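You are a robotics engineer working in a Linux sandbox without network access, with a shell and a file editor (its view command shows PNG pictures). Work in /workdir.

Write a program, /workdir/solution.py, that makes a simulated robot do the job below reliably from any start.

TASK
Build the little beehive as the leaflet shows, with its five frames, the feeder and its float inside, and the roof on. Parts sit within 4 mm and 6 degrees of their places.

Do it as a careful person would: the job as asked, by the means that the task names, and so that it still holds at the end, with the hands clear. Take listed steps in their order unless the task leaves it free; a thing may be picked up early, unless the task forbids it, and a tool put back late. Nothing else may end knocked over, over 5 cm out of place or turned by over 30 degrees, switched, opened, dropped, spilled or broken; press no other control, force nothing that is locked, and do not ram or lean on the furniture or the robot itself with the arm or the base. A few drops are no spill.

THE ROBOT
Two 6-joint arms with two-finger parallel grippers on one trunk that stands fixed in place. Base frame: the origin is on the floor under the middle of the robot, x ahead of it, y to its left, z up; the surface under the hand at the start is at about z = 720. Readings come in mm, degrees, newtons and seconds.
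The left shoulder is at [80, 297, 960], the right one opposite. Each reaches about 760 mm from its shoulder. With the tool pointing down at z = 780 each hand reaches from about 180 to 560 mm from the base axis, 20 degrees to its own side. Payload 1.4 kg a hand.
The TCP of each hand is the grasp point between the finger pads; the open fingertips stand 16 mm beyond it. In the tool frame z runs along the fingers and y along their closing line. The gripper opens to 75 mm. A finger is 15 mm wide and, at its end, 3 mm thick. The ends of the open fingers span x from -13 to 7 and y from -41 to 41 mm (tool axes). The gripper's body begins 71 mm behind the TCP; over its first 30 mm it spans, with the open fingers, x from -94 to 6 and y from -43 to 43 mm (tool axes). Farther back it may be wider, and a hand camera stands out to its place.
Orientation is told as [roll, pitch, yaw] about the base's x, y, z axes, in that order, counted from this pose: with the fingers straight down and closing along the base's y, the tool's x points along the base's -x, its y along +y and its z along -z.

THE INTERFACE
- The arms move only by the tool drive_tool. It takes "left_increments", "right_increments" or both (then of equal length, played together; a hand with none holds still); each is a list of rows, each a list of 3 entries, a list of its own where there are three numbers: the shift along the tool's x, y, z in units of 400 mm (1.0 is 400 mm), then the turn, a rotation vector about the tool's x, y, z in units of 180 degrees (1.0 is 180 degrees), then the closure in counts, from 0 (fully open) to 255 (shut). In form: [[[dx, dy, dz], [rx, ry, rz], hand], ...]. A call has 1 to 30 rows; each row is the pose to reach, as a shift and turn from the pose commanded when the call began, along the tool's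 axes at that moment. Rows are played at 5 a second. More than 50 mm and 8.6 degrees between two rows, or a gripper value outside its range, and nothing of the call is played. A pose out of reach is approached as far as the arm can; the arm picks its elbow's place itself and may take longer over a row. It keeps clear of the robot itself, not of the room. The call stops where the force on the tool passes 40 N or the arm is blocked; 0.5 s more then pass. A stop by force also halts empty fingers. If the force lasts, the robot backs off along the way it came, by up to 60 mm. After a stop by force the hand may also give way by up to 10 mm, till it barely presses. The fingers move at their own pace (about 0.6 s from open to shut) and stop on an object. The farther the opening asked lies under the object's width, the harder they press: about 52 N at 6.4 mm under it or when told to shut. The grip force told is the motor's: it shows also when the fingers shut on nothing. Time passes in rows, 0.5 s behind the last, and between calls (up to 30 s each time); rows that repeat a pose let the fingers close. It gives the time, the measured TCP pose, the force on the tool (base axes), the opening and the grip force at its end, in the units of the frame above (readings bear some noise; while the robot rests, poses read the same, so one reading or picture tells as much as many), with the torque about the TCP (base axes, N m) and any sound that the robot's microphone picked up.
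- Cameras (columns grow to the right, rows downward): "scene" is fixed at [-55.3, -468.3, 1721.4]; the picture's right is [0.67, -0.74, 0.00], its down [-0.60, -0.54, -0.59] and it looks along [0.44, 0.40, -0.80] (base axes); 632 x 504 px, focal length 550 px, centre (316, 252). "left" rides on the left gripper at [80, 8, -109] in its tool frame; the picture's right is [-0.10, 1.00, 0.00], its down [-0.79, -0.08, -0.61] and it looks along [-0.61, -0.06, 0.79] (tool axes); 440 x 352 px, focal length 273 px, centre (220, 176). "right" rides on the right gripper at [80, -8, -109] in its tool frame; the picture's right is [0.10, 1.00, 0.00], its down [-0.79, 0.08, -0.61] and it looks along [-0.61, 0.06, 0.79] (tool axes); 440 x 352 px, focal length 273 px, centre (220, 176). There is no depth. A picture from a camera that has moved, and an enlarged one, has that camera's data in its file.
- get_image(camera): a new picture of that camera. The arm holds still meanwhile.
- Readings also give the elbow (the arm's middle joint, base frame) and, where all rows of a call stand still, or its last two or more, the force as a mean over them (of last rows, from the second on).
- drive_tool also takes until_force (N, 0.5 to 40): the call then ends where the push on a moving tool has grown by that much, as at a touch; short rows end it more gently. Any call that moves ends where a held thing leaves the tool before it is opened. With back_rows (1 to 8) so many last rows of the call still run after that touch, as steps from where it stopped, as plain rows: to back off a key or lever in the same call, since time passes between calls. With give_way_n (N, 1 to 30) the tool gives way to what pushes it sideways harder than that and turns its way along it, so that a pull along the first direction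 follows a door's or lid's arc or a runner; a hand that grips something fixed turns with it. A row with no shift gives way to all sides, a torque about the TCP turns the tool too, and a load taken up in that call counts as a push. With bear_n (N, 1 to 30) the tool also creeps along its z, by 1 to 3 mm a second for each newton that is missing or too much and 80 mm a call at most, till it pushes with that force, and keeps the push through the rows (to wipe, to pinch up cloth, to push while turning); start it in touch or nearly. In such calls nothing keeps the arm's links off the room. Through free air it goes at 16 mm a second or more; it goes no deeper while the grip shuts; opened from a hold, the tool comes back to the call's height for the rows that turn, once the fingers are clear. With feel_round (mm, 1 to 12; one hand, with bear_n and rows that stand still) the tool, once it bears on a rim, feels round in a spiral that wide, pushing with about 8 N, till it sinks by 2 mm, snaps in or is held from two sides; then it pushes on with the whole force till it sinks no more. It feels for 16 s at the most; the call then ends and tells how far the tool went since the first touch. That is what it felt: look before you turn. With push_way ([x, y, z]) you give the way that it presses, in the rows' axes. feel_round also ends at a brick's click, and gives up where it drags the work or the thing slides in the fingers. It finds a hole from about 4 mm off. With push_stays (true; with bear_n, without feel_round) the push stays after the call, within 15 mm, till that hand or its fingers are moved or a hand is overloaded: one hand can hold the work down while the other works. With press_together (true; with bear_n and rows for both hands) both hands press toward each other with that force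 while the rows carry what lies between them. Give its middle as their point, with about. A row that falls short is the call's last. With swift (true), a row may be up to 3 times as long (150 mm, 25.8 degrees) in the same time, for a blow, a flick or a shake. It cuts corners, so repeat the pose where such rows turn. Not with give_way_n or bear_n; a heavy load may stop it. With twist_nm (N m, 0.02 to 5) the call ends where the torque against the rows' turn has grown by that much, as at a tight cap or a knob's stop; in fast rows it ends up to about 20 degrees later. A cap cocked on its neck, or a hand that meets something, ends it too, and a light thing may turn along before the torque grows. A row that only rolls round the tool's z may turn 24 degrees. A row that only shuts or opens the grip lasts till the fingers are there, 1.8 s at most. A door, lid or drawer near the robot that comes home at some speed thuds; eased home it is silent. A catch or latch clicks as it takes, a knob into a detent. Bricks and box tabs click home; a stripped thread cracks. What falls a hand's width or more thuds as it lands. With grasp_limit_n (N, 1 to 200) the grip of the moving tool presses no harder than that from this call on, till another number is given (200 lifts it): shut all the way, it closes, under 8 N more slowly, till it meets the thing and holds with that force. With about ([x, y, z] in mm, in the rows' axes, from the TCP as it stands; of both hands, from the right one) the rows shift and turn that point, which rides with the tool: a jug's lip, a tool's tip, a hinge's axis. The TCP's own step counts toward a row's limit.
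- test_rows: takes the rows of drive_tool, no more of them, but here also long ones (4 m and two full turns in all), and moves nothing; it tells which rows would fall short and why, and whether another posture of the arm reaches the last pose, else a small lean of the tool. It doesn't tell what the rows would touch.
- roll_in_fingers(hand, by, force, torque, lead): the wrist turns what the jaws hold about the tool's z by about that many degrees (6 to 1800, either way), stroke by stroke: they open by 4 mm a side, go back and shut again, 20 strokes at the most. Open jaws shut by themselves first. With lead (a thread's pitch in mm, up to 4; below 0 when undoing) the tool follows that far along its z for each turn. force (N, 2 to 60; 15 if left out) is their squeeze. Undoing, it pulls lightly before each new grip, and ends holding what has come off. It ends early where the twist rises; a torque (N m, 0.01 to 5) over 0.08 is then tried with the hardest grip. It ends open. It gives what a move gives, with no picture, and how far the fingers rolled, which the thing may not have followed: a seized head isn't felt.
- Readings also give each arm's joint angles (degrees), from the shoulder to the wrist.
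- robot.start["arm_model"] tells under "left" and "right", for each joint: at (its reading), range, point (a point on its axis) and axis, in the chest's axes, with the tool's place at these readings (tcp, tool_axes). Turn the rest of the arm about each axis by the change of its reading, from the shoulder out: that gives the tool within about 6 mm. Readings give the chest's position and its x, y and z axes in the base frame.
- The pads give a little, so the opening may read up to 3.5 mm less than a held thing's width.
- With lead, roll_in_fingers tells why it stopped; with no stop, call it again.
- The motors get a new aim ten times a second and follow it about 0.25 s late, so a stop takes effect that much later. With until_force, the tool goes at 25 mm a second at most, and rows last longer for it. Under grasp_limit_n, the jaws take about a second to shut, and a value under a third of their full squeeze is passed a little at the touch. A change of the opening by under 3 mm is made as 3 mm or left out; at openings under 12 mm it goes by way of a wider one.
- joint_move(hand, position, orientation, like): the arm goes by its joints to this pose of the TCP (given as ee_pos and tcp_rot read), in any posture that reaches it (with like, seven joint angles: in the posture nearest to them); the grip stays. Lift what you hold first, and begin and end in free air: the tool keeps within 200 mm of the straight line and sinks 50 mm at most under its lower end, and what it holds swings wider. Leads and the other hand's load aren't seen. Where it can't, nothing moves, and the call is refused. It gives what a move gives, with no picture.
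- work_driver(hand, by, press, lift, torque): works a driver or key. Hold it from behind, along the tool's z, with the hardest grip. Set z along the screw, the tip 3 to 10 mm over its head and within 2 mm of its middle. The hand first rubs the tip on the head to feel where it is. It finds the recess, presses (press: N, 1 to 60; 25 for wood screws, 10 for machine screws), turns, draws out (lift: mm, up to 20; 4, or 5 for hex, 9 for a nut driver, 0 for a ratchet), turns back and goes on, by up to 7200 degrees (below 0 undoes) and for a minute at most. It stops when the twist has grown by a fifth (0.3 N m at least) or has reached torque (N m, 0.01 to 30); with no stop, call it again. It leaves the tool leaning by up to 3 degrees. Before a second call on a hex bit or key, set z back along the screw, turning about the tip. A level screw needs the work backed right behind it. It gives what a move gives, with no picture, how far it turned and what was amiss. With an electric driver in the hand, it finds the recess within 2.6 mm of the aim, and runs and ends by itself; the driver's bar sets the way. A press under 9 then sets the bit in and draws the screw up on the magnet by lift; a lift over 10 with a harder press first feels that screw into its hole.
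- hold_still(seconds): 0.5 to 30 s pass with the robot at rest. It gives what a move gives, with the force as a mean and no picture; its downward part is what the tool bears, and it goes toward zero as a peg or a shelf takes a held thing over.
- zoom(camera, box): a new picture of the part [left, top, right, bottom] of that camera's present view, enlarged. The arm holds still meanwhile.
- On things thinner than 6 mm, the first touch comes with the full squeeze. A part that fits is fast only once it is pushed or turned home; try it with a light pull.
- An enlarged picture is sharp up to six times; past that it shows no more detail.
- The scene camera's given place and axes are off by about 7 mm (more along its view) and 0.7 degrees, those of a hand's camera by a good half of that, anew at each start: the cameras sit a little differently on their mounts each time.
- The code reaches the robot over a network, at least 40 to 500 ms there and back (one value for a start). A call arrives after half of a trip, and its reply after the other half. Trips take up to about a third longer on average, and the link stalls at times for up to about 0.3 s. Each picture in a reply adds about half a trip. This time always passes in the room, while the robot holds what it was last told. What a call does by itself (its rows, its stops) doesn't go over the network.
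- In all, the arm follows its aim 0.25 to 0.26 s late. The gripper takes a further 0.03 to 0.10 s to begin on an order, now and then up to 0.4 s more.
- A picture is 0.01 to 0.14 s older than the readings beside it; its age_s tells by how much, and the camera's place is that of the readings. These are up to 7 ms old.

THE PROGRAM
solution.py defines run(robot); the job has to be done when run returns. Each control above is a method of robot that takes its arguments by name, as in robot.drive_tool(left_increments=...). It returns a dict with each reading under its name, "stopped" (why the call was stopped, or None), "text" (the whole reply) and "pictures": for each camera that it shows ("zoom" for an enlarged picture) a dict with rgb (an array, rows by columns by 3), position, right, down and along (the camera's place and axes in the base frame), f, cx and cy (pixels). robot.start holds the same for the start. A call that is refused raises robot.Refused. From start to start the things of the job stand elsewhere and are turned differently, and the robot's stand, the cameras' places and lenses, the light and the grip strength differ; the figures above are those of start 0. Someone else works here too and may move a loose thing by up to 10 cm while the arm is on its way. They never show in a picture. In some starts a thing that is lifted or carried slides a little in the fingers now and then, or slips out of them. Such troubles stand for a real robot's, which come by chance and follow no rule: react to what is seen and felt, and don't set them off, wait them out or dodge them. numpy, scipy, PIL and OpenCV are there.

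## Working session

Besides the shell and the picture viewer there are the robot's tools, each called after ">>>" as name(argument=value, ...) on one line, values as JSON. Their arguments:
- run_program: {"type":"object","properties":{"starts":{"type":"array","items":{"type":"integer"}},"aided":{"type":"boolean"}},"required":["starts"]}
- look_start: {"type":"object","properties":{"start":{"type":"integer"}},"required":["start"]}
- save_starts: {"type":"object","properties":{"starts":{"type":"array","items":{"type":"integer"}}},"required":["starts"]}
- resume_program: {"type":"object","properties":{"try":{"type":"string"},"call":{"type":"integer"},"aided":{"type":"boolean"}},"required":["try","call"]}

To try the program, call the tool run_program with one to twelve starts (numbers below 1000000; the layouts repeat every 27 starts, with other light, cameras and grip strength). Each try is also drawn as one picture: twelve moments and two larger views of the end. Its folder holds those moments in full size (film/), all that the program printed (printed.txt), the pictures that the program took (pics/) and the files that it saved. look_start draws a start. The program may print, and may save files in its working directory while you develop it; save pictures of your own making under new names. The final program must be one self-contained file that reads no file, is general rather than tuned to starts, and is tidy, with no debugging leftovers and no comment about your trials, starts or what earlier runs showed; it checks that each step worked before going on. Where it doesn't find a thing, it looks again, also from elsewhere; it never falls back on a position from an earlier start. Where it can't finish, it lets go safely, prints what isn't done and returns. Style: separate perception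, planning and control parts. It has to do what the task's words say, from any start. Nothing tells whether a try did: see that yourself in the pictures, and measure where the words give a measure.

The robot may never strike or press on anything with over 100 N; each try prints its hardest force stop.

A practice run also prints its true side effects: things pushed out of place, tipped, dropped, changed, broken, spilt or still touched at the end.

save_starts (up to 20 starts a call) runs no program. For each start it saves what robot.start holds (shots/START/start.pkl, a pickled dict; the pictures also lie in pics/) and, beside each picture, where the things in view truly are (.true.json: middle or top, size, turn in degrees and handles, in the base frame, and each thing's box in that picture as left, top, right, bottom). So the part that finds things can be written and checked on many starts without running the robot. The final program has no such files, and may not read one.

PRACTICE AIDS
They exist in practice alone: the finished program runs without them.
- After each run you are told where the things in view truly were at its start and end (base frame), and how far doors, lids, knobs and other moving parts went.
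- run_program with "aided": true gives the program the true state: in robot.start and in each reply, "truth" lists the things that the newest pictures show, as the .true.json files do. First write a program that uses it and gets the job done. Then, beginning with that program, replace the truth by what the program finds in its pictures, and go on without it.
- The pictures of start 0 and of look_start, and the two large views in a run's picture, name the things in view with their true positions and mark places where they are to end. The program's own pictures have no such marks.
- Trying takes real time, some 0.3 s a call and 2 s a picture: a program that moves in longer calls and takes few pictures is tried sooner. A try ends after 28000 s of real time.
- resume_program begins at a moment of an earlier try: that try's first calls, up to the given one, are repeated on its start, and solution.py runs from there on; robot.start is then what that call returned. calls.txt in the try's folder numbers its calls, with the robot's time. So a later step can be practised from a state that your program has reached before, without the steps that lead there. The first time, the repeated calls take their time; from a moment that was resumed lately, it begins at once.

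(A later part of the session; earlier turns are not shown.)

>>> run_program(starts=[26,207,41,42,43,44,46,47,48,49,50,53])

```text
start 26: the program ran to its end; ended at 1139 s after 840 calls; force stops 0; side effects: none; picture: runs/056_start26/film.png
truly, at the start (base frame, mm): hive floor middle [504.0, -13.0, 785.0], turned -80.0 degrees; hive end wall middle [525.0, 380.0, 785.0], turned -90.0 degrees; hive end wall middle [525.0, 343.0, 785.0], turned -90.0 degrees; hive front wall middle [525.0, 299.0, 785.0], turned 0.0 degrees; hive back wall middle [525.0, 246.0, 785.0], turned 0.0 degrees; notched runner middle [525.0, 203.0, 743.0], turned 0.0 degrees; notched runner middle [525.0, 170.0, 743.0], turned 0.0 degrees; comb frame middle [555.0, -172.0, 774.0], turned -90.0 degrees; comb frame middle [555.0, -212.0, 774.0], turned -90.0 degrees; comb frame middle [555.0, -252.0, 774.0], turned -90.0 degrees; comb frame middle [555.0, -292.0, 774.0], turned -90.0 degrees; comb frame middle [555.0, -332.0, 774.0], turned -90.0 degrees; syrup feeder middle [555.0, -372.0, 774.0], turned -90.0 degrees; feeder float middle [389.0, -316.0, 726.0], turned -143.0 degrees; entrance block middle [355.0, 422.0, 735.0], turned 74.0 degrees; crown board middle [512.0, 558.0, 734.0], turned -178.0 degrees
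truly, at the end (base frame, mm): hive floor middle [400.0, -10.0, 785.0], turned -169.0 degrees; hive end wall middle [300.0, -52.0, 792.0], turned -169.0 degrees; hive back wall middle [415.0, -98.0, 792.0], turned -169.0 degrees; comb frame middle [389.0, -31.0, 794.0], turned 9.0 degrees; crown board middle [404.0, -29.0, 859.0], turned 11.0 degrees; hive roof middle [404.0, -28.0, 867.0], turned -169.0 degrees
the hive is built; mm from their places: end wall 1: 1.5, end wall 2: 1.3, back wall: 1.7, front wall: 1.4, entrance block: 0.7, runner 1: 2.1, runner 2: 1.7, frame 1: 1.7, frame 2: 1.6, frame 3: 1.6, frame 4: 1.3, frame 5: 1.7, feeder: 0.9, float: 1.8, crown board: 0.4, cork: 1.1, roof: 1.0

start 207: the program ran to its end; ended at 1200 s after 809 calls; force stops 0; side effects: none; picture: runs/056_start207/film.png
truly, at the start (base frame, mm): hive floor middle [398.0, 156.0, 785.0], turned -1.0 degrees; hive end wall middle [475.0, 530.0, 785.0], turned -90.0 degrees; hive end wall middle [475.0, 493.0, 785.0], turned -90.0 degrees; hive front wall middle [475.0, 449.0, 785.0], turned 0.0 degrees; hive back wall middle [475.0, 396.0, 785.0], turned 0.0 degrees; notched runner middle [475.0, 353.0, 743.0], turned 0.0 degrees; notched runner middle [475.0, 320.0, 743.0], turned 0.0 degrees; comb frame middle [505.0, -22.0, 774.0], turned -90.0 degrees; comb frame middle [505.0, -62.0, 774.0], turned -90.0 degrees; comb frame middle [505.0, -102.0, 774.0], turned -90.0 degrees; comb frame middle [505.0, -142.0, 774.0], turned -90.0 degrees; comb frame middle [505.0, -182.0, 774.0], turned -90.0 degrees; syrup feeder middle [505.0, -222.0, 774.0], turned -90.0 degrees; feeder float middle [301.0, -84.0, 726.0], turned -32.0 degrees; entrance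 block middle [550.0, 560.0, 735.0], turned 4.0 degrees; crown board middle [502.0, 694.0, 734.0], turned 168.0 degrees
truly, at the end (base frame, mm): hive floor middle [344.0, 158.0, 785.0], turned -150.0 degrees; hive end wall middle [263.0, 87.0, 792.0], turned -150.0 degrees; hive back wall middle [390.0, 82.0, 792.0], turned -150.0 degrees; crown board middle [355.0, 141.0, 859.0], turned 30.0 degrees; feed hole cork middle [355.0, 141.0, 858.0], turned 110.0 degrees; hive roof middle [354.0, 141.0, 867.0], turned 30.0 degrees
the hive is built; mm from their places: end wall 1: 1.5, end wall 2: 1.0, back wall: 1.0, front wall: 0.8, entrance block: 1.6, runner 1: 1.4, runner 2: 0.3, frame 1: 2.1, frame 2: 2.1, frame 3: 1.0, frame 4: 1.3, frame 5: 1.0, feeder: 0.8, float: 1.7, crown board: 1.7, cork: 1.9, roof: 0.6

start 41: the program ran to its end; ended at 1233 s after 768 calls; force stops 0; side effects: none; picture: runs/056_start41/film.png
truly, at the start (base frame, mm): hive floor middle [460.0, 90.0, 785.0], turned -179.0 degrees; hive end wall middle [425.0, 480.0, 785.0], turned -90.0 degrees; hive end wall middle [425.0, 443.0, 785.0], turned -90.0 degrees; hive front wall middle [425.0, 399.0, 785.0], turned 0.0 degrees; hive back wall middle [425.0, 346.0, 785.0], turned 0.0 degrees; notched runner middle [425.0, 303.0, 743.0], turned 0.0 degrees; notched runner middle [425.0, 270.0, 743.0], turned 0.0 degrees; comb frame middle [455.0, -72.0, 774.0], turned -90.0 degrees; comb frame middle [455.0, -112.0, 774.0], turned -90.0 degrees; comb frame middle [455.0, -152.0, 774.0], turned -90.0 degrees; comb frame middle [455.0, -192.0, 774.0], turned -90.0 degrees; comb frame middle [455.0, -232.0, 774.0], turned -90.0 degrees; syrup feeder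 middle [455.0, -272.0, 774.0], turned -90.0 degrees; feeder float middle [255.0, -231.0, 726.0], turned -132.0 degrees; entrance block middle [241.0, 257.0, 735.0], turned -162.0 degrees; crown board middle [426.0, 672.0, 734.0], turned -127.0 degrees
truly, at the end (base frame, mm): hive floor middle [329.0, 91.0, 785.0], turned -159.0 degrees; hive end wall middle [237.0, 34.0, 792.0], turned -159.0 degrees; hive back wall middle [361.0, 9.0, 792.0], turned -159.0 degrees; comb frame middle [323.0, 67.0, 794.0], turned 22.0 degrees; crown board middle [335.0, 74.0, 859.0], turned 21.0 degrees; feed hole cork middle [336.0, 74.0, 858.0], turned 9.0 degrees; hive roof middle [336.0, 74.0, 867.0], turned -159.0 degrees
the hive is built; mm from their places: end wall 1: 1.0, end wall 2: 0.8, back wall: 1.2, front wall: 0.7, entrance block: 1.5, runner 1: 1.6, runner 2: 0.5, frame 1: 2.6, frame 2: 1.8, frame 3: 2.0, frame 4: 1.7, frame 5: 1.0, feeder: 1.1, float: 1.7, crown board: 0.7, cork: 0.7, roof: 1.0

start 42: the program ran to its end; ended at 381 s after 178 calls; force stops 0; side effects: none; picture: runs/056_start42/film.png
truly, at the start (base frame, mm): hive floor middle [291.0, 123.0, 785.0], turned -93.0 degrees; hive end wall middle [425.0, 480.0, 785.0], turned -90.0 degrees; hive end wall middle [425.0, 443.0, 785.0], turned -90.0 degrees; hive front wall middle [425.0, 399.0, 785.0], turned 0.0 degrees; hive back wall middle [425.0, 346.0, 785.0], turned 0.0 degrees; notched runner middle [425.0, 303.0, 743.0], turned 0.0 degrees; notched runner middle [425.0, 270.0, 743.0], turned 0.0 degrees; comb frame middle [455.0, -72.0, 774.0], turned -90.0 degrees; comb frame middle [455.0, -112.0, 774.0], turned -90.0 degrees; comb frame middle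 [455.0, -152.0, 774.0], turned -90.0 degrees; comb frame middle [455.0, -192.0, 774.0], turned -90.0 degrees; comb frame middle [455.0, -232.0, 774.0], turned -90.0 degrees; syrup feeder middle [455.0, -272.0, 774.0], turned -90.0 degrees; feeder float middle [327.0, -195.0, 726.0], turned 170.0 degrees; entrance block middle [245.0, 452.0, 735.0], turned -68.0 degrees; crown board middle [362.0, 660.0, 734.0], turned 105.0 degrees
truly, at the end (base frame, mm): hive floor middle [335.0, 109.0, 785.0], turned -152.0 degrees; hive end wall middle [425.0, 480.0, 785.0], turned -90.0 degrees; hive end wall middle [436.0, 427.0, 813.0], turned -83.0 degrees; hive front wall middle [425.0, 397.0, 785.0], turned 0.0 degrees; hive back wall middle [425.0, 346.0, 785.0], turned 0.0 degrees; notched runner middle [425.0, 303.0, 743.0], turned 0.0 degrees; notched runner middle [425.0, 270.0, 743.0], turned 0.0 degrees; comb frame middle [455.0, -72.0, 774.0], turned -90.0 degrees; comb frame middle [455.0, -112.0, 774.0], turned -90.0 degrees; comb frame middle [455.0, -152.0, 774.0], turned -90.0 degrees; comb frame middle [455.0, -192.0, 774.0], turned -90.0 degrees; comb frame middle [455.0, -232.0, 774.0], turned -90.0 degrees; syrup feeder middle [455.0, -272.0, 774.0], turned -90.0 degrees; feeder float middle [327.0, -195.0, 726.0], turned 170.0 degrees; crown board middle [362.0, 660.0, 734.0], turned 105.0 degrees; feed hole cork middle [350.0, -352.0, 732.0], turned -46.0 degrees
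the end wall 1 has slipped out of the fingers
the fingers didn't shut on the end wall 1
the fingers didn't shut on the end wall 1
the fingers didn't shut on the end wall 1
the fingers didn't shut on the end wall 1
the fingers didn't shut on the end wall 1
the fingers didn't shut on the end wall 1
the fingers didn't shut on the end wall 1
giving up, the end wall 1 isn't in its place; not done: end wall 1, end wall 2, back wall, front wall, entrance block, runner 1, runner 2, frame 1, frame 2, frame 3, frame 4, frame 5, feeder, float, crown board, cork, roof

start 43: the program ran to its end; ended at 848 s after 630 calls; force stops 0; side effects: none; picture: runs/056_start43/film.png
truly, at the start (base frame, mm): hive floor middle [389.0, 43.0, 785.0], turned -95.0 degrees; hive end wall middle [425.0, 430.0, 785.0], turned -90.0 degrees; hive end wall middle [425.0, 393.0, 785.0], turned -90.0 degrees; hive front wall middle [425.0, 349.0, 785.0], turned 0.0 degrees; hive back wall middle [425.0, 296.0, 785.0], turned 0.0 degrees; notched runner middle [425.0, 253.0, 743.0], turned 0.0 degrees; notched runner middle [425.0, 220.0, 743.0], turned 0.0 degrees; comb frame middle [455.0, -122.0, 774.0], turned -90.0 degrees; comb frame middle [455.0, -162.0, 774.0], turned -90.0 degrees; comb frame middle [455.0, -202.0, 774.0], turned -90.0 degrees; comb frame middle [455.0, -242.0, 774.0], turned -90.0 degrees; comb frame middle [455.0, -282.0, 774.0], turned -90.0 degrees; syrup feeder middle [455.0, -322.0, 774.0], turned -90.0 degrees; feeder float middle [256.0, -248.0, 726.0], turned -3.0 degrees; entrance block middle [250.0, 226.0, 735.0], turned -117.0 degrees; crown board middle [437.0, 612.0, 734.0], turned 0.0 degrees
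truly, at the end (base frame, mm): hive floor middle [320.0, 19.0, 785.0], turned 104.0 degrees; hive end wall middle [329.0, -88.0, 792.0], turned -76.0 degrees; hive end wall middle [277.0, 118.0, 792.0], turned -76.0 degrees; hive front wall middle [369.0, 30.0, 792.0], turned -76.0 degrees; hive back wall middle [235.0, -4.0, 792.0], turned 104.0 degrees; notched runner middle [364.0, 30.0, 828.0], turned -76.0 degrees; notched runner middle [240.0, -3.0, 828.0], turned -76.0 degrees; comb frame middle [321.0, -59.0, 794.0], turned -75.0 degrees; comb frame middle [313.0, -30.0, 794.0], turned -75.0 degrees; comb frame middle [306.0, -1.0, 794.0], turned -75.0 degrees; comb frame middle [299.0, 28.0, 794.0], turned -75.0 degrees; comb frame middle [291.0, 58.0, 794.0], turned -75.0 degrees; syrup feeder middle [451.0, -392.0, 731.0], turned 94.0 degrees; feeder float middle [256.0, -248.0, 726.0], turned -3.0 degrees; crown board middle [437.0, 612.0, 734.0], turned 0.0 degrees; feed hole cork middle [317.0, -248.0, 732.0], turned 7.0 degrees
the front wall has slipped out of the fingers
the feeder has slipped out of the fingers
giving up, can't find the feeder; not done: feeder, float, crown board, cork, roof

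start 44: the program ran to its end; ended at 1500 s after 795 calls; force stops 0; side effects: none; picture: runs/056_start44/film.png
truly, at the start (base frame, mm): hive floor middle [434.0, 8.0, 785.0], turned -90.0 degrees; hive end wall middle [425.0, 380.0, 785.0], turned -90.0 degrees; hive end wall middle [425.0, 343.0, 785.0], turned -90.0 degrees; hive front wall middle [425.0, 299.0, 785.0], turned 0.0 degrees; hive back wall middle [425.0, 246.0, 785.0], turned 0.0 degrees; notched runner middle [425.0, 203.0, 743.0], turned 0.0 degrees; notched runner middle [425.0, 170.0, 743.0], turned 0.0 degrees; comb frame middle [455.0, -172.0, 774.0], turned -90.0 degrees; comb frame middle [455.0, -212.0, 774.0], turned -90.0 degrees; comb frame middle [455.0, -252.0, 774.0], turned -90.0 degrees; comb frame middle [455.0, -292.0, 774.0], turned -90.0 degrees; comb frame middle [455.0, -332.0, 774.0], turned -90.0 degrees; syrup feeder middle [455.0, -372.0, 774.0], turned -90.0 degrees; feeder float middle [214.0, -72.0, 726.0], turned -163.0 degrees; entrance block middle [245.0, 167.0, 735.0], turned 132.0 degrees; crown board middle [290.0, 530.0, 734.0], turned 96.0 degrees
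truly, at the end (base frame, mm): hive floor middle [395.0, -8.0, 785.0], turned -169.0 degrees; hive front wall middle [384.0, 41.0, 792.0], turned 11.0 degrees; comb frame middle [414.0, -23.0, 794.0], turned 12.0 degrees; entrance block middle [382.0, 59.0, 750.0], turned -169.0 degrees; crown board middle [400.0, -26.0, 859.0], turned 11.0 degrees; hive roof middle [401.0, -25.0, 867.0], turned 11.0 degrees
the hive is built; mm from their places: end wall 1: 1.3, end wall 2: 1.8, back wall: 2.1, front wall: 1.3, entrance block: 0.5, runner 1: 2.1, runner 2: 0.7, frame 1: 1.8, frame 2: 1.3, frame 3: 1.0, frame 4: 1.6, frame 5: 1.8, feeder: 0.8, float: 1.6, crown board: 0.6, cork: 1.0, roof: 2.2

start 46: the program ran to its end; ended at 1105 s after 781 calls; force stops 1, the hardest at 40 N; side effects: none; picture: runs/056_start46/film.png
truly, at the start (base frame, mm): hive floor middle [301.0, 172.0, 785.0], turned 81.0 degrees; hive end wall middle [425.0, 530.0, 785.0], turned -90.0 degrees; hive end wall middle [425.0, 493.0, 785.0], turned -90.0 degrees; hive front wall middle [425.0, 449.0, 785.0], turned 0.0 degrees; hive back wall middle [425.0, 396.0, 785.0], turned 0.0 degrees; notched runner middle [425.0, 353.0, 743.0], turned 0.0 degrees; notched runner middle [425.0, 320.0, 743.0], turned 0.0 degrees; comb frame middle [455.0, -22.0, 774.0], turned -90.0 degrees; comb frame middle [455.0, -62.0, 774.0], turned -90.0 degrees; comb frame middle [455.0, -102.0, 774.0], turned -90.0 degrees; comb frame middle [455.0, -142.0, 774.0], turned -90.0 degrees; comb frame middle [455.0, -182.0, 774.0], turned -90.0 degrees; syrup feeder middle [455.0, -222.0, 774.0], turned -90.0 degrees; feeder float middle [249.0, -238.0, 726.0], turned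 -6.0 degrees; entrance block middle [249.0, 469.0, 735.0], turned 24.0 degrees; crown board middle [323.0, 701.0, 734.0], turned -102.0 degrees
truly, at the end (base frame, mm): hive floor middle [335.0, 152.0, 785.0], turned -159.0 degrees; hive front wall middle [317.0, 199.0, 792.0], turned 21.0 degrees; entrance block middle [310.0, 215.0, 750.0], turned 21.0 degrees; crown board middle [342.0, 134.0, 859.0], turned -159.0 degrees; feed hole cork middle [342.0, 134.0, 858.0], turned 111.0 degrees; hive roof middle [343.0, 134.0, 867.0], turned 21.0 degrees
the runner 2 has slipped out of the fingers
the hive is built; mm from their places: end wall 1: 0.4, end wall 2: 1.5, back wall: 1.0, front wall: 0.7, entrance block: 1.7, runner 1: 1.3, runner 2: 0.5, frame 1: 2.4, frame 2: 2.4, frame 3: 2.2, frame 4: 2.3, frame 5: 0.8, feeder: 1.0, float: 1.5, crown board: 0.9, cork: 0.8, roof: 1.0

start 47: the program ran to its end; ended at 1106 s after 810 calls; force stops 0; side effects: none; picture: runs/056_start47/film.png
truly, at the start (base frame, mm): hive floor middle [489.0, 68.0, 785.0], turned -92.0 degrees; hive end wall middle [525.0, 430.0, 785.0], turned -90.0 degrees; hive end wall middle [525.0, 393.0, 785.0], turned -90.0 degrees; hive front wall middle [525.0, 349.0, 785.0], turned 0.0 degrees; hive back wall middle [525.0, 296.0, 785.0], turned 0.0 degrees; notched runner middle [525.0, 253.0, 743.0], turned 0.0 degrees; notched runner middle [525.0, 220.0, 743.0], turned 0.0 degrees; comb frame middle [555.0, -122.0, 774.0], turned -90.0 degrees; comb frame middle [555.0, -162.0, 774.0], turned -90.0 degrees; comb frame middle [555.0, -202.0, 774.0], turned -90.0 degrees; comb frame middle [555.0, -242.0, 774.0], turned -90.0 degrees; comb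 frame middle [555.0, -282.0, 774.0], turned -90.0 degrees; syrup feeder middle [555.0, -322.0, 774.0], turned -90.0 degrees; feeder float middle [415.0, -91.0, 726.0], turned -111.0 degrees; entrance block middle [336.0, 161.0, 735.0], turned 100.0 degrees; crown board middle [595.0, 600.0, 734.0], turned -19.0 degrees
truly, at the end (base frame, mm): hive floor middle [432.0, 23.0, 785.0], turned 178.0 degrees; hive end wall middle [325.0, 6.0, 792.0], turned 178.0 degrees; comb frame middle [417.0, 5.0, 794.0], turned -2.0 degrees; crown board middle [431.0, 3.0, 859.0], turned 178.0 degrees; hive roof middle [432.0, 5.0, 867.0], turned 178.0 degrees
the cork has been moved
the cork has been moved
the hive is built; mm from their places: end wall 1: 1.5, end wall 2: 2.0, back wall: 0.9, front wall: 0.9, entrance block: 1.0, runner 1: 0.5, runner 2: 0.7, frame 1: 1.1, frame 2: 1.3, frame 3: 0.9, frame 4: 1.0, frame 5: 0.6, feeder: 0.8, float: 1.9, crown board: 1.6, cork: 1.7, roof: 0.9

start 48: the program ran to its end; ended at 1243 s after 772 calls; force stops 0; side effects: none; picture: runs/056_start48/film.png
truly, at the start (base frame, mm): hive floor middle [459.0, 42.0, 785.0], turned -97.0 degrees; hive end wall middle [425.0, 430.0, 785.0], turned -90.0 degrees; hive end wall middle [425.0, 393.0, 785.0], turned -90.0 degrees; hive front wall middle [425.0, 349.0, 785.0], turned 0.0 degrees; hive back wall middle [425.0, 296.0, 785.0], turned 0.0 degrees; notched runner middle [425.0, 253.0, 743.0], turned 0.0 degrees; notched runner middle [425.0, 220.0, 743.0], turned 0.0 degrees; comb frame middle [455.0, -122.0, 774.0], turned -90.0 degrees; comb frame middle [455.0, -162.0, 774.0], turned -90.0 degrees; comb frame middle [455.0, -202.0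, 774.0], turned -90.0 degrees; comb frame middle [455.0, -242.0, 774.0], turned -90.0 degrees; comb frame middle [455.0, -282.0, 774.0], turned -90.0 degrees; syrup feeder middle [455.0, -322.0, 774.0], turned -90.0 degrees; feeder float middle [275.0, -277.0, 726.0], turned 116.0 degrees; entrance block middle [269.0, 358.0, 735.0], turned 31.0 degrees; crown board middle [356.0, 620.0, 734.0], turned 133.0 degrees
truly, at the end (base frame, mm): hive floor middle [336.0, 76.0, 785.0], turned -157.0 degrees; hive end wall middle [246.0, 16.0, 792.0], turned -157.0 degrees; hive front wall middle [317.0, 123.0, 792.0], turned 23.0 degrees; comb frame middle [357.0, 65.0, 794.0], turned 23.0 degrees; entrance block middle [309.0, 139.0, 750.0], turned 23.0 degrees; crown board middle [344.0, 58.0, 859.0], turned 23.0 degrees; feed hole cork middle [344.0, 58.0, 858.0], turned 1.0 degrees; hive roof middle [344.0, 59.0, 867.0], turned 23.0 degrees
the hive is built; mm from their places: end wall 1: 0.8, end wall 2: 0.9, back wall: 0.9, front wall: 1.2, entrance block: 1.8, runner 1: 1.3, runner 2: 0.7, frame 1: 1.4, frame 2: 1.8, frame 3: 1.7, frame 4: 1.0, frame 5: 1.1, feeder: 1.6, float: 2.2, crown board: 1.3, cork: 1.4, roof: 1.6

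start 49: the program ran to its end; ended at 1377 s after 912 calls; force stops 0; side effects: none; picture: runs/056_start49/film.png
truly, at the start (base frame, mm): hive floor middle [542.0, 47.0, 785.0], turned -88.0 degrees; hive end wall middle [525.0, 430.0, 785.0], turned -90.0 degrees; hive end wall middle [525.0, 393.0, 785.0], turned -90.0 degrees; hive front wall middle [525.0, 349.0, 785.0], turned 0.0 degrees; hive back wall middle [525.0, 296.0, 785.0], turned 0.0 degrees; notched runner middle [525.0, 253.0, 743.0], turned 0.0 degrees; notched runner middle [525.0, 220.0, 743.0], turned 0.0 degrees; comb frame middle [555.0, -122.0, 774.0], turned -90.0 degrees; comb frame middle [555.0, -162.0, 774.0], turned -90.0 degrees; comb frame middle [555.0, -202.0, 774.0], turned -90.0 degrees; comb frame middle [555.0, -242.0, 774.0], turned -90.0 degrees; comb frame middle [555.0, -282.0, 774.0], turned -90.0 degrees; syrup feeder middle [555.0, -322.0, 774.0], turned -90.0 degrees; feeder float middle [413.0, -210.0, 726.0], turned -64.0 degrees; entrance block middle [354.0, 468.0, 735.0], turned 53.0 degrees; crown board middle [551.0, 608.0, 734.0], turned 108.0 degrees
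truly, at the end (base frame, mm): hive floor middle [395.0, 37.0, 785.0], turned -167.0 degrees; hive front wall middle [384.0, 86.0, 792.0], turned 13.0 degrees; hive back wall middle [415.0, -49.0, 792.0], turned -167.0 degrees; comb frame middle [414.0, 22.0, 794.0], turned 12.0 degrees; entrance block middle [379.0, 103.0, 750.0], turned 13.0 degrees; crown board middle [399.0, 18.0, 859.0], turned 12.0 degrees; feed hole cork middle [398.0, 18.0, 858.0], turned -45.0 degrees; hive roof middle [399.0, 19.0, 867.0], turned -168.0 degrees
the hive is built; mm from their places: end wall 1: 1.2, end wall 2: 1.0, back wall: 0.5, front wall: 0.9, entrance block: 1.4, runner 1: 0.5, runner 2: 0.6, frame 1: 1.3, frame 2: 0.7, frame 3: 1.3, frame 4: 1.5, frame 5: 1.1, feeder: 1.3, float: 2.2, crown board: 0.6, cork: 0.9, roof: 0.9

start 50: the program ran to its end; ended at 1420 s after 845 calls; force stops 0; side effects: none; picture: runs/056_start50/film.png
truly, at the start (base frame, mm): hive floor middle [440.0, 200.0, 785.0], turned 80.0 degrees; hive end wall middle [425.0, 580.0, 785.0], turned -90.0 degrees; hive end wall middle [425.0, 543.0, 785.0], turned -90.0 degrees; hive front wall middle [425.0, 499.0, 785.0], turned 0.0 degrees; hive back wall middle [425.0, 446.0, 785.0], turned 0.0 degrees; notched runner middle [425.0, 403.0, 743.0], turned 0.0 degrees; notched runner middle [425.0, 370.0, 743.0], turned 0.0 degrees; comb frame middle [455.0, 28.0, 774.0], turned -90.0 degrees; comb frame middle [455.0, -12.0, 774.0], turned -90.0 degrees; comb frame middle [455.0, -52.0, 774.0], turned -90.0 degrees; comb frame middle [455.0, -92.0, 774.0], turned -90.0 degrees; comb frame middle [455.0, -132.0, 774.0], turned -90.0 degrees; syrup feeder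 middle [455.0, -172.0, 774.0], turned -90.0 degrees; feeder float middle [307.0, -134.0, 726.0], turned -58.0 degrees; entrance block middle [242.0, 541.0, 735.0], turned -71.0 degrees; crown board middle [528.0, 809.0, 734.0], turned 179.0 degrees
truly, at the end (base frame, mm): hive floor middle [366.0, 209.0, 785.0], turned -148.0 degrees; hive front wall middle [339.0, 251.0, 792.0], turned 32.0 degrees; entrance block middle [329.0, 267.0, 750.0], turned -148.0 degrees; crown board middle [376.0, 192.0, 859.0], turned 32.0 degrees; feed hole cork middle [375.0, 193.0, 858.0], turned 137.0 degrees; hive roof middle [375.0, 193.0, 867.0], turned 32.0 degrees
the frame 1 has slipped out of the fingers
the hive is built; mm from their places: end wall 1: 1.1, end wall 2: 1.3, back wall: 1.4, front wall: 0.6, entrance block: 0.8, runner 1: 1.3, runner 2: 0.6, frame 1: 1.4, frame 2: 0.9, frame 3: 1.9, frame 4: 1.7, frame 5: 1.2, feeder: 0.9, float: 2.3, crown board: 0.9, cork: 0.9, roof: 1.3

start 53: the program ran to its end; ended at 1269 s after 860 calls; force stops 0; side effects: none; picture: runs/056_start53/film.png
truly, at the start (base frame, mm): hive floor middle [504.0, -13.0, 785.0], turned -80.0 degrees; hive end wall middle [525.0, 380.0, 785.0], turned -90.0 degrees; hive end wall middle [525.0, 343.0, 785.0], turned -90.0 degrees; hive front wall middle [525.0, 299.0, 785.0], turned 0.0 degrees; hive back wall middle [525.0, 246.0, 785.0], turned 0.0 degrees; notched runner middle [525.0, 203.0, 743.0], turned 0.0 degrees; notched runner middle [525.0, 170.0, 743.0], turned 0.0 degrees; comb frame middle [555.0, -172.0, 774.0], turned -90.0 degrees; comb frame middle [555.0, -212.0, 774.0], turned -90.0 degrees; comb frame middle [555.0,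 -252.0, 774.0], turned -90.0 degrees; comb frame middle [555.0, -292.0, 774.0], turned -90.0 degrees; comb frame middle [555.0, -332.0, 774.0], turned -90.0 degrees; syrup feeder middle [555.0, -372.0, 774.0], turned -90.0 degrees; feeder float middle [389.0, -316.0, 726.0], turned -143.0 degrees; entrance block middle [355.0, 422.0, 735.0], turned 74.0 degrees; crown board middle [512.0, 558.0, 734.0], turned -178.0 degrees
truly, at the end (base frame, mm): hive floor middle [402.0, -7.0, 785.0], turned -170.0 degrees; hive front wall middle [393.0, 43.0, 792.0], turned 10.0 degrees; comb frame middle [391.0, -28.0, 794.0], turned 11.0 degrees; entrance block middle [389.0, 60.0, 750.0], turned 10.0 degrees; crown board middle [407.0, -26.0, 859.0], turned 10.0 degrees; hive roof middle [407.0, -26.0, 867.0], turned -170.0 degrees
the cork has been moved
the cork has been moved
the hive is built; mm from their places: end wall 1: 1.9, end wall 2: 0.9, back wall: 2.4, front wall: 0.5, entrance block: 1.2, runner 1: 2.1, runner 2: 0.4, frame 1: 1.5, frame 2: 1.2, frame 3: 1.3, frame 4: 1.3, frame 5: 1.2, feeder: 0.8, float: 1.7, crown board: 2.0, cork: 1.9, roof: 2.0
```

```bash
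cd /workdir; ls runs/056_start42/pics | tail -60 | tr '\n' ' '; grep -n "" runs/056_start42/calls.txt | sed -n 95,135p | cut -c1-200; cat tools_montage.py
```

```text
078_right.json 078_right.png 080_right.json 080_right.png 084_scene.json 084_scene.png 088_left.json 088_left.png 091_left.json 091_left.png 116_left.json 116_left.png 121_left.json 121_left.png 124_left.json 124_left.png 127_left.json 127_left.png 130_left.json 130_left.png 131_zoom.json 131_zoom.png 132_zoom.json 132_zoom.png 136_left.json 136_left.png 139_left.json 139_left.png 141_left.json 141_left.png 143_left.json 143_left.png 149_left.json 149_left.png 152_left.json 152_left.png 158_left.json 158_left.png 161_left.json 161_left.png 167_left.json 167_left.png 170_left.json 170_left.png 176_left.json 176_left.png 179_left.json 179_left.png 181_left.json 181_left.png 187_left.json 187_left.png 190_left.json 190_left.png 192_left.json 192_left.png 198_left.json 198_left.png 201_left.json 201_left.png 95:95 207.2 s drive_tool
96:96 208.6 s drive_tool
97:97 211.4 s drive_tool
98:98 211.5 s get_image
99:99 212.6 s drive_tool
100:100 214.2 s drive_tool
101:101 214.3 s get_image
102:102 215.8 s drive_tool
103:103 218.2 s drive_tool
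104:104 218.3 s get_image
105:105 219.8 s drive_tool
106:106 220.8 s drive_tool
107:107 220.9 s get_image
108:108 221.0 s zoom
109:109 221.2 s zoom
110:110 234.5 s drive_tool
111:111 235.7 s drive_tool
112:112 235.8 s get_image
113:113 236.9 s drive_tool
114:114 238.5 s drive_tool
115:115 238.6 s get_image
116:116 240.1 s drive_tool
117:117 240.2 s get_image
118:118 241.8 s drive_tool
119:119 241.9 s get_image
120:120 243.4 s drive_tool
121:121 244.8 s drive_tool
122:122 246.2 s drive_tool
123:123 258.2 s drive_tool
124:124 258.3 s get_image
125:125 259.4 s drive_tool
126:126 261.1 s drive_tool
127:127 261.1 s get_image
128:128 262.7 s drive_tool
129:129 264.1 s drive_tool
130:130 265.5 s drive_tool
131:131 277.6 s drive_tool
132:132 277.6 s get_image
133:133 278.8 s drive_tool
134:134 280.4 s drive_tool
135:135 280.5 s get_image
import sys
from PIL import Image
def montage(files,out,cols=2,scale=1.0):
    ims=[Image.open(f).convert('RGB') for f in files]
    w=max(i.width for i in ims);h=max(i.height for i in ims)
    w=int(w*scale);h=int(h*scale)
    rows=(len(ims)+cols-1)//cols
    M=Image.new('RGB',(w*cols,h*rows))
    for k,i in enumerate(ims):
        M.paste(i.resize((int(i.width*scale),int(i.height*scale)),Image.LANCZOS),((k%cols)*w,(k//cols)*h))
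    M.save(out)
if __name__=='__main__':
    montage(sys.argv[4:],sys.argv[1],int(sys.argv[2]),float(sys.argv[3]))
```

View /workdir/runs/056_start42/film.png

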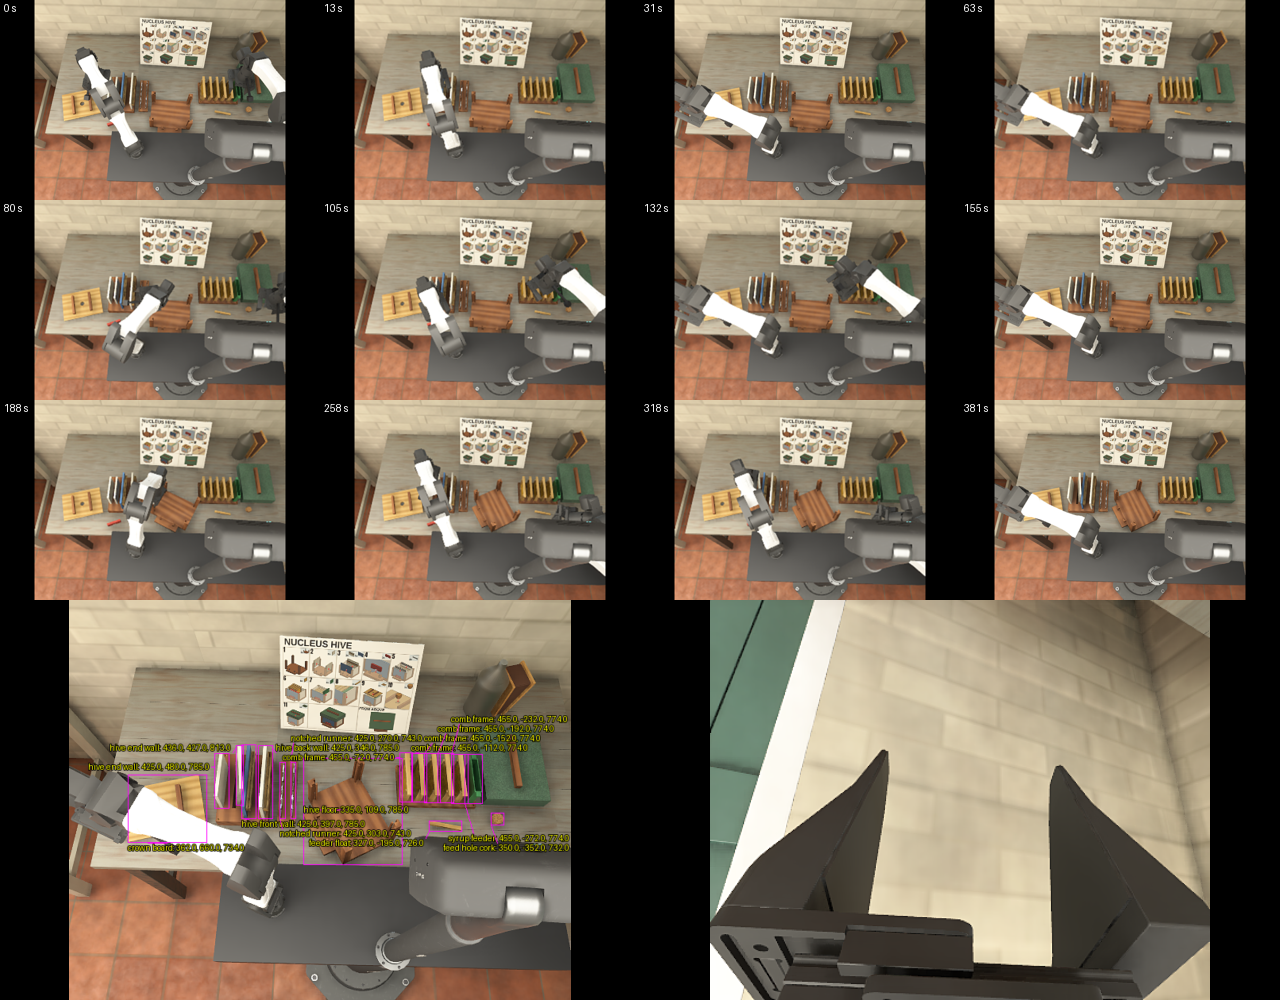

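```bash
cd /workdir; P=runs/056_start42/pics; Q=runs/056_start43/pics; ls $Q | grep png | tail -22 | tr '\n' ' '; python3 tools_montage.py v/a.png 4 0.85 $P/124_left.png $P/127_left.png $P/130_left.png $P/131_zoom.png $P/132_zoom.png $P/136_left.png $P/139_left.png $P/201_left.png; python3 tools_montage.py v/b.png 4 0.8 $(ls $Q/*.png | tail -16)
```

```text
636_zoom.png 638_right.png 639_zoom.png 641_right.png 642_zoom.png 644_right.png 645_zoom.png 647_right.png 648_zoom.png 649_zoom.png 653_right.png 656_right.png 659_right.png 662_right.png 663_zoom.png 664_zoom.png 669_right.png 670_zoom.png 672_right.png 673_zoom.png 675_right.png 676_zoom.png 
```

View /workdir/v/a.png

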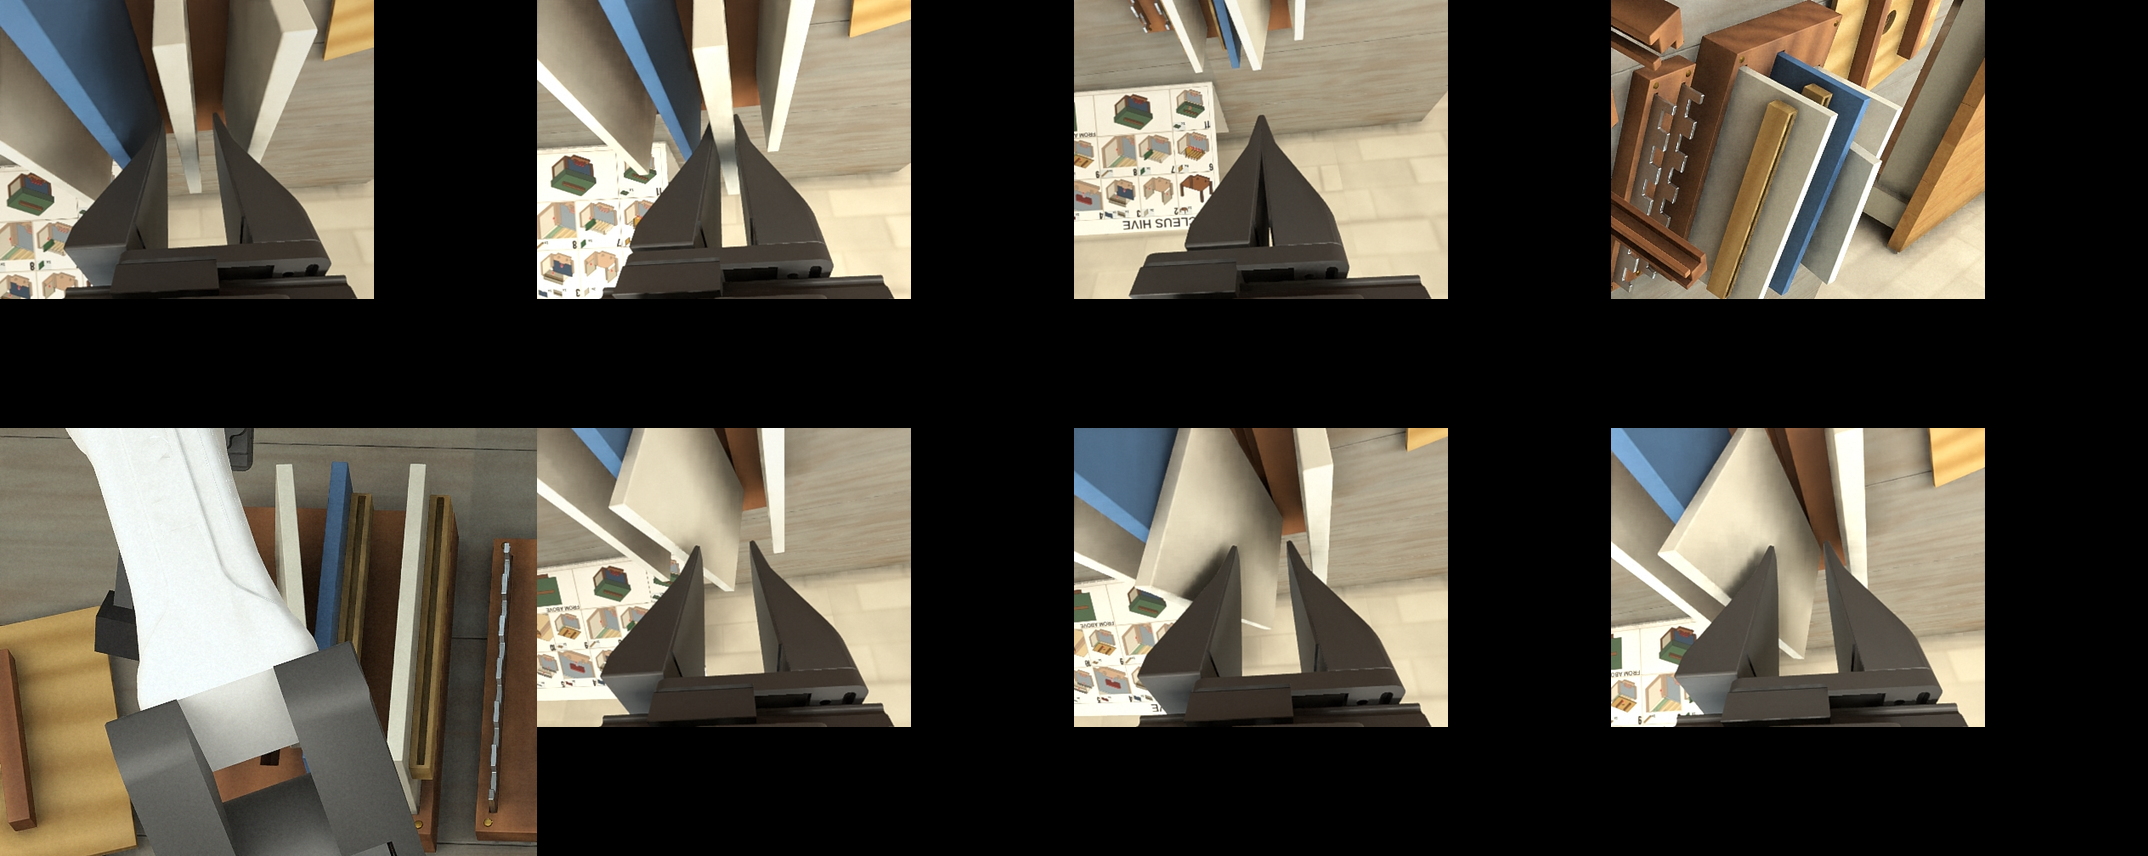

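View /workdir/v/b.png

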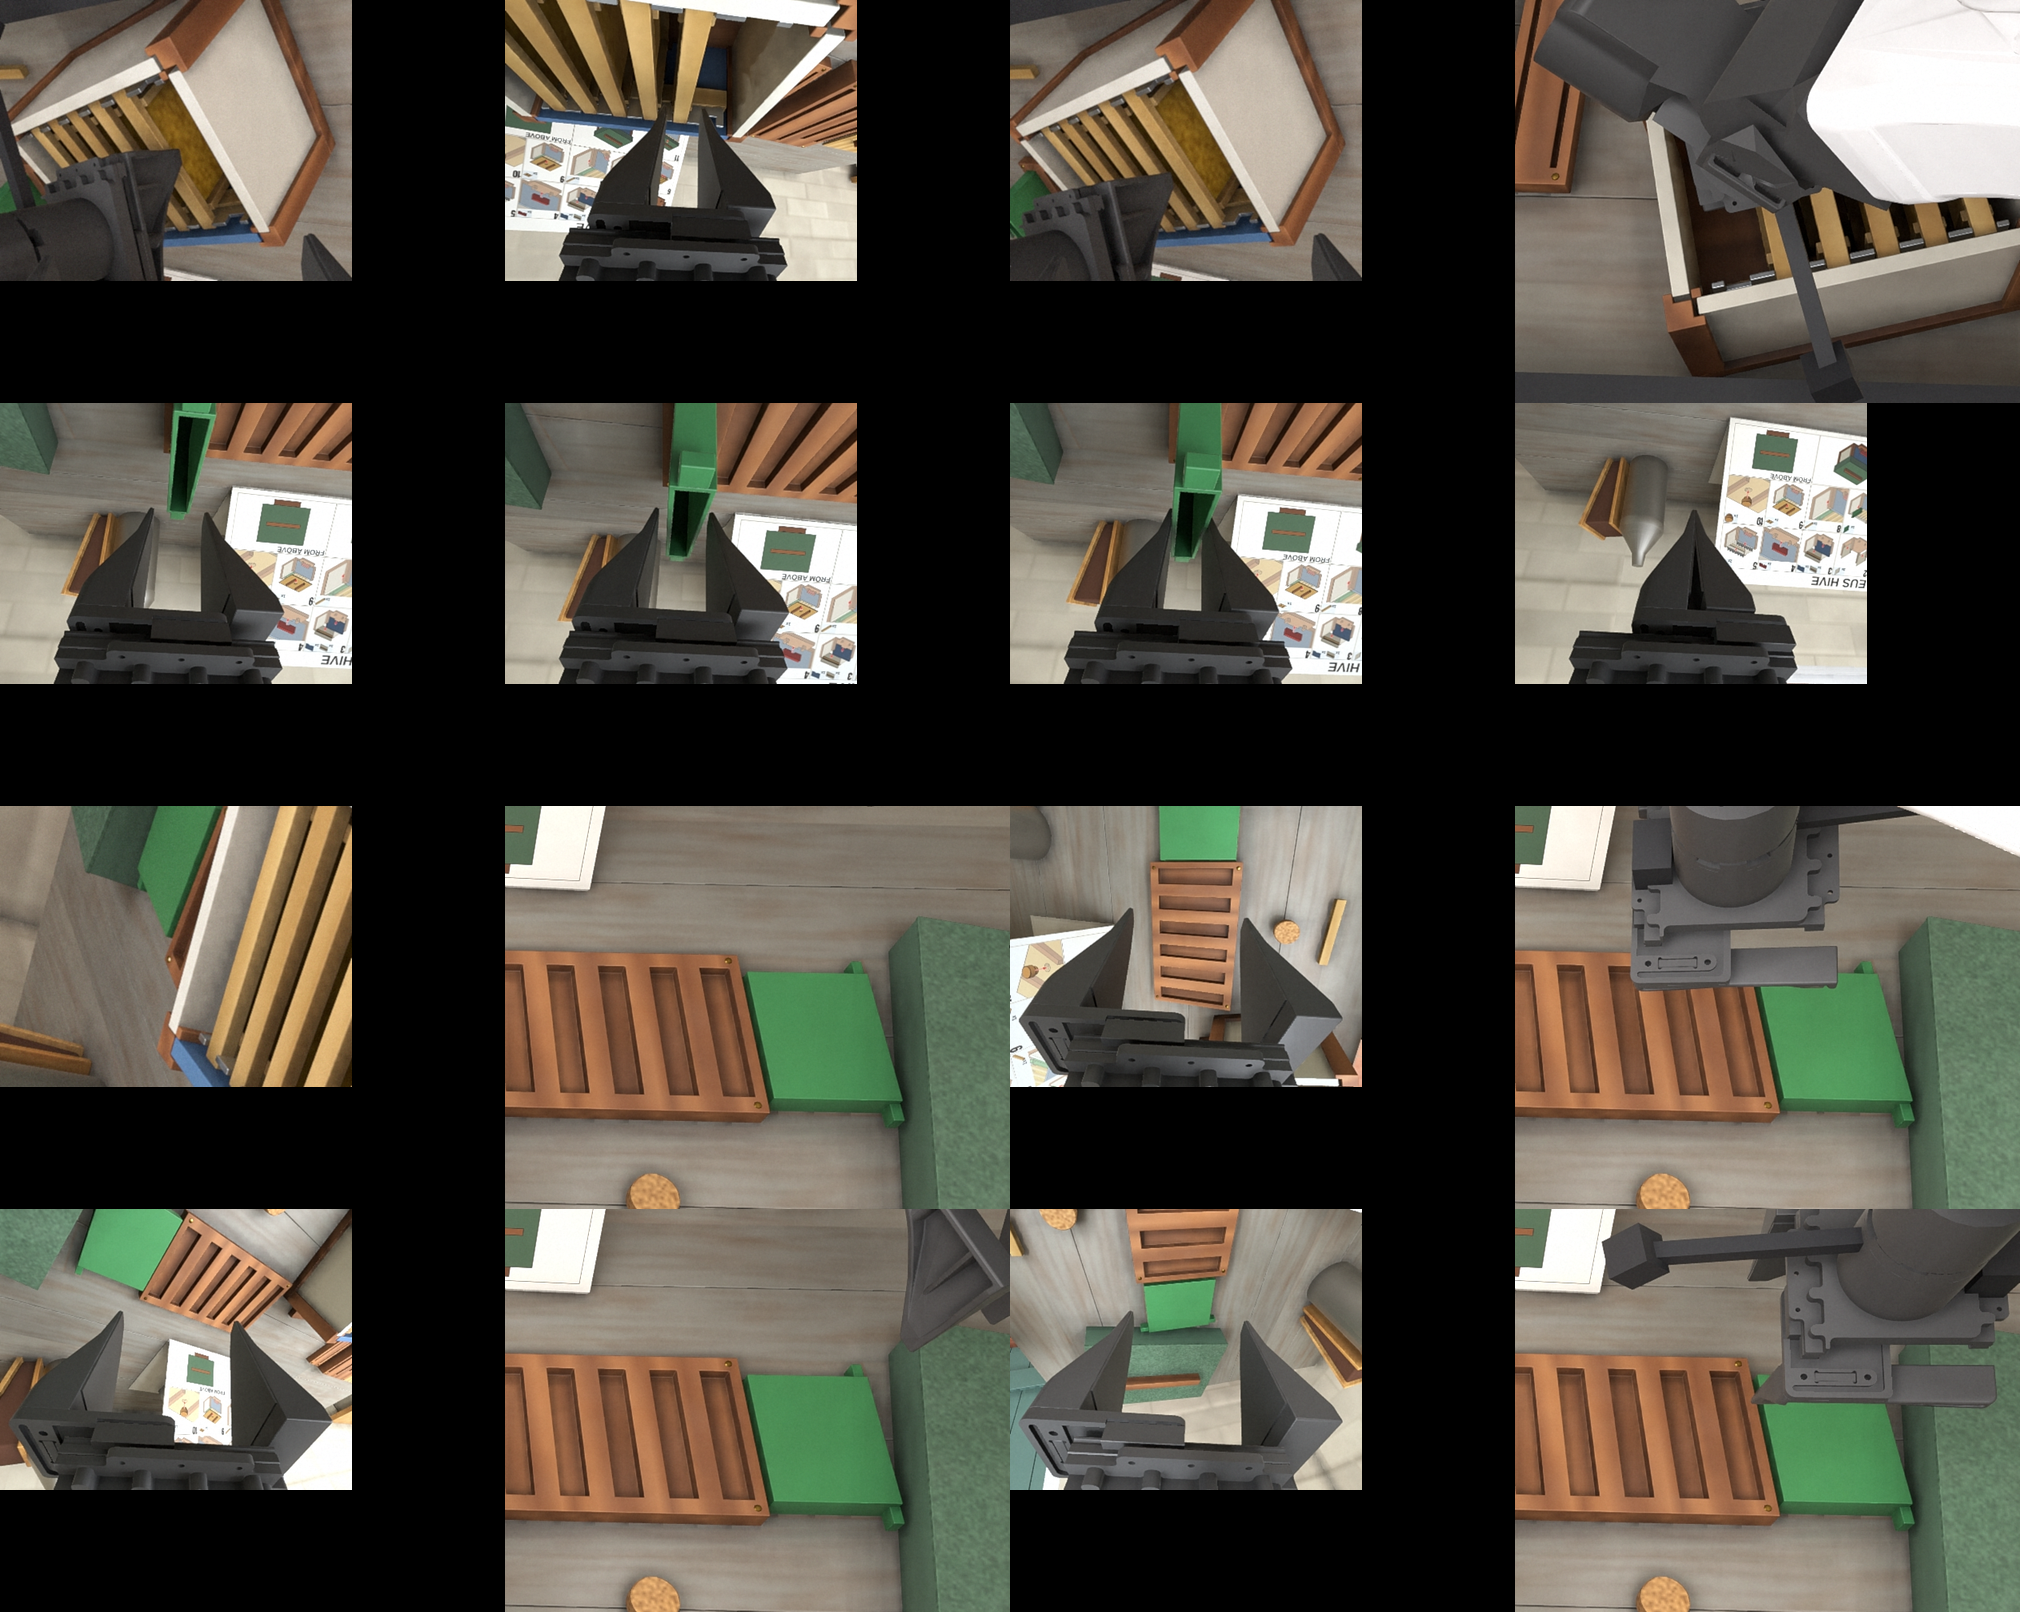

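```bash
cd /workdir; for d in runs/0[2-5]*; do if [ -f $d/log.txt ]; then grep -A4 "slipped out" $d/log.txt | grep -E "slipped|refound|FAIL|find" | grep -v "^raise\|Dropped\|File" | sed "s/the //; s/ has slipped out of the fingers//; s/PRINT //; s/NOTE //" | tr '\n' '|' | cut -c1-230 | sed "s#^#${d:5} #"; grep -q "slipped out" $d/log.txt && echo; else grep -h "slipped\|giving" $d/printed.txt 2>/dev/null| sed "s/ has slipped out of the fingers//" | cut -c1-50| tr '\n' '|' | sed "s#^#${d:5} #;s/\$/\n/"; fi; done | grep -v "^$"
```

```text
027_start10 267 front wall|271 refound front wall wall rack -15.8 53.6 22.5 -0.2 8.8 -0.0|697 float|701 refound float None 331.9 -209.2 722.3 -2.2 -1.3 67.7|
028_start12 326 runner 2|330 refound runner 2 runner rack 1.0 33.1 6.2 -0.6 -1.2 -0.1|
028_start27 216 back wall|220 refound back wall wall rack 1.0 -0.1 8.1 -0.2 0.0 -0.1|779 roof|783 refound roof None 427.2 -360.0 720.1 -0.1 -0.0 111.5|
028_start29 639 float|705 crown board|709 refound crown board None 503.5 762.2 716.3 1.4 6.4 155.6|
028_start34 356 runner 2|360 refound runner 2 runner rack -0.0 32.8 8.1 -7.5 -0.0 -0.1|644 float|648 refound float None 278.9 -303.3 720.3 -1.4 -0.5 72.8|
028_start6 313 runner 1|317 refound runner 1 runner rack 6.6 -0.0 10.4 -0.4 -4.7 -0.3|
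029_start5 giving up, can't find: floor; not done: crown boar|
031_start54 494 frame 4|498 refound frame 4 frame rack -13.8 -120.2 13.0 -0.1 5.8 -0.4|
031_start58 649 crown board|653 refound crown board None 457.2 723.9 719.9 -0.0 -0.0 159.5|
031_start60 596 feeder|
034_start83 132 end wall 2|136 refound end wall 2 wall rack -0.7 127.5 7.9 -0.2 0.1 0.2|333 runner 2|337 refound runner 2 runner rack -0.7 32.9 8.4 0.2 -0.0 -0.0|
034_start93 642 crown board|645 refound crown board None 342.5 698.3 720.0 -0.0 -0.0 -160.7|
041_start108 390 runner 2|394 refound runner 2 runner rack 0.5 32.9 7.2 -0.1 -0.2 0.0|
041_start119 392 runner 2|396 refound runner 2 runner rack 0.2 33.2 7.4 0.4 0.0 0.0|806 roof|810 refound roof None 401.2 -457.5 719.9 -0.0 0.0 66.0|
044_start141 207 back wall|211 refound back wall wall rack 0.9 0.1 8.1 -0.1 0.0 0.0|
046_start167 80 cork|
046_start173 418 frame 3|422 refound frame 3 frame rack -14.6 -78.4 14.3 0.1 6.1 -0.7|
046_start175 319 runner 1|323 refound runner 1 runner rack 0.0 0.5 7.3 0.4 0.4 0.0|362 runner 2|366 refound runner 2 runner rack -0.3 33.6 7.3 -1.1 -0.1 0.1|
047_start167 80 cork|
050_start168 530 frame 5|534 refound frame 5 frame rack -0.8 -160.8 7.7 -0.1 -0.0 -0.1|
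050_start218 340 runner 1|344 refound runner 1 runner rack 0.0 0.4 7.8 -0.6 -0.0 0.1|
051_start224 434 runner 2|438 refound runner 2 runner rack 0.4 35.1 16.1 7.8 -0.3 -6.1|
052_start225 661 crown board|665 refound crown board None 410.1 709.8 720.0 -0.0 0.0 37.1|759 roof|763 refound roof None 545.5 -423.6 720.0 -0.0 0.0 48.0|
053_start14 the roof|
053_start16 the runner 1|the feeder|the crown board|
053_start18 giving up, the entrance block isn't in its place; |
053_start25 the crown board|
055_start45 209 back wall|213 refound back wall wall rack -0.5 0.9 8.2 2.2 -0.1 -0.1|221 back wall|225 refound back wall wall rack 0.8 -0.0 8.1 -0.2 0.0 -0.2|
056_start42 the end wall 1|giving up, the end wall 1 isn't in its place; not |
056_start43 the front wall|the feeder|giving up, can't find the feeder; not done: feeder|
056_start46 the runner 2|
056_start50 the frame 1|
```

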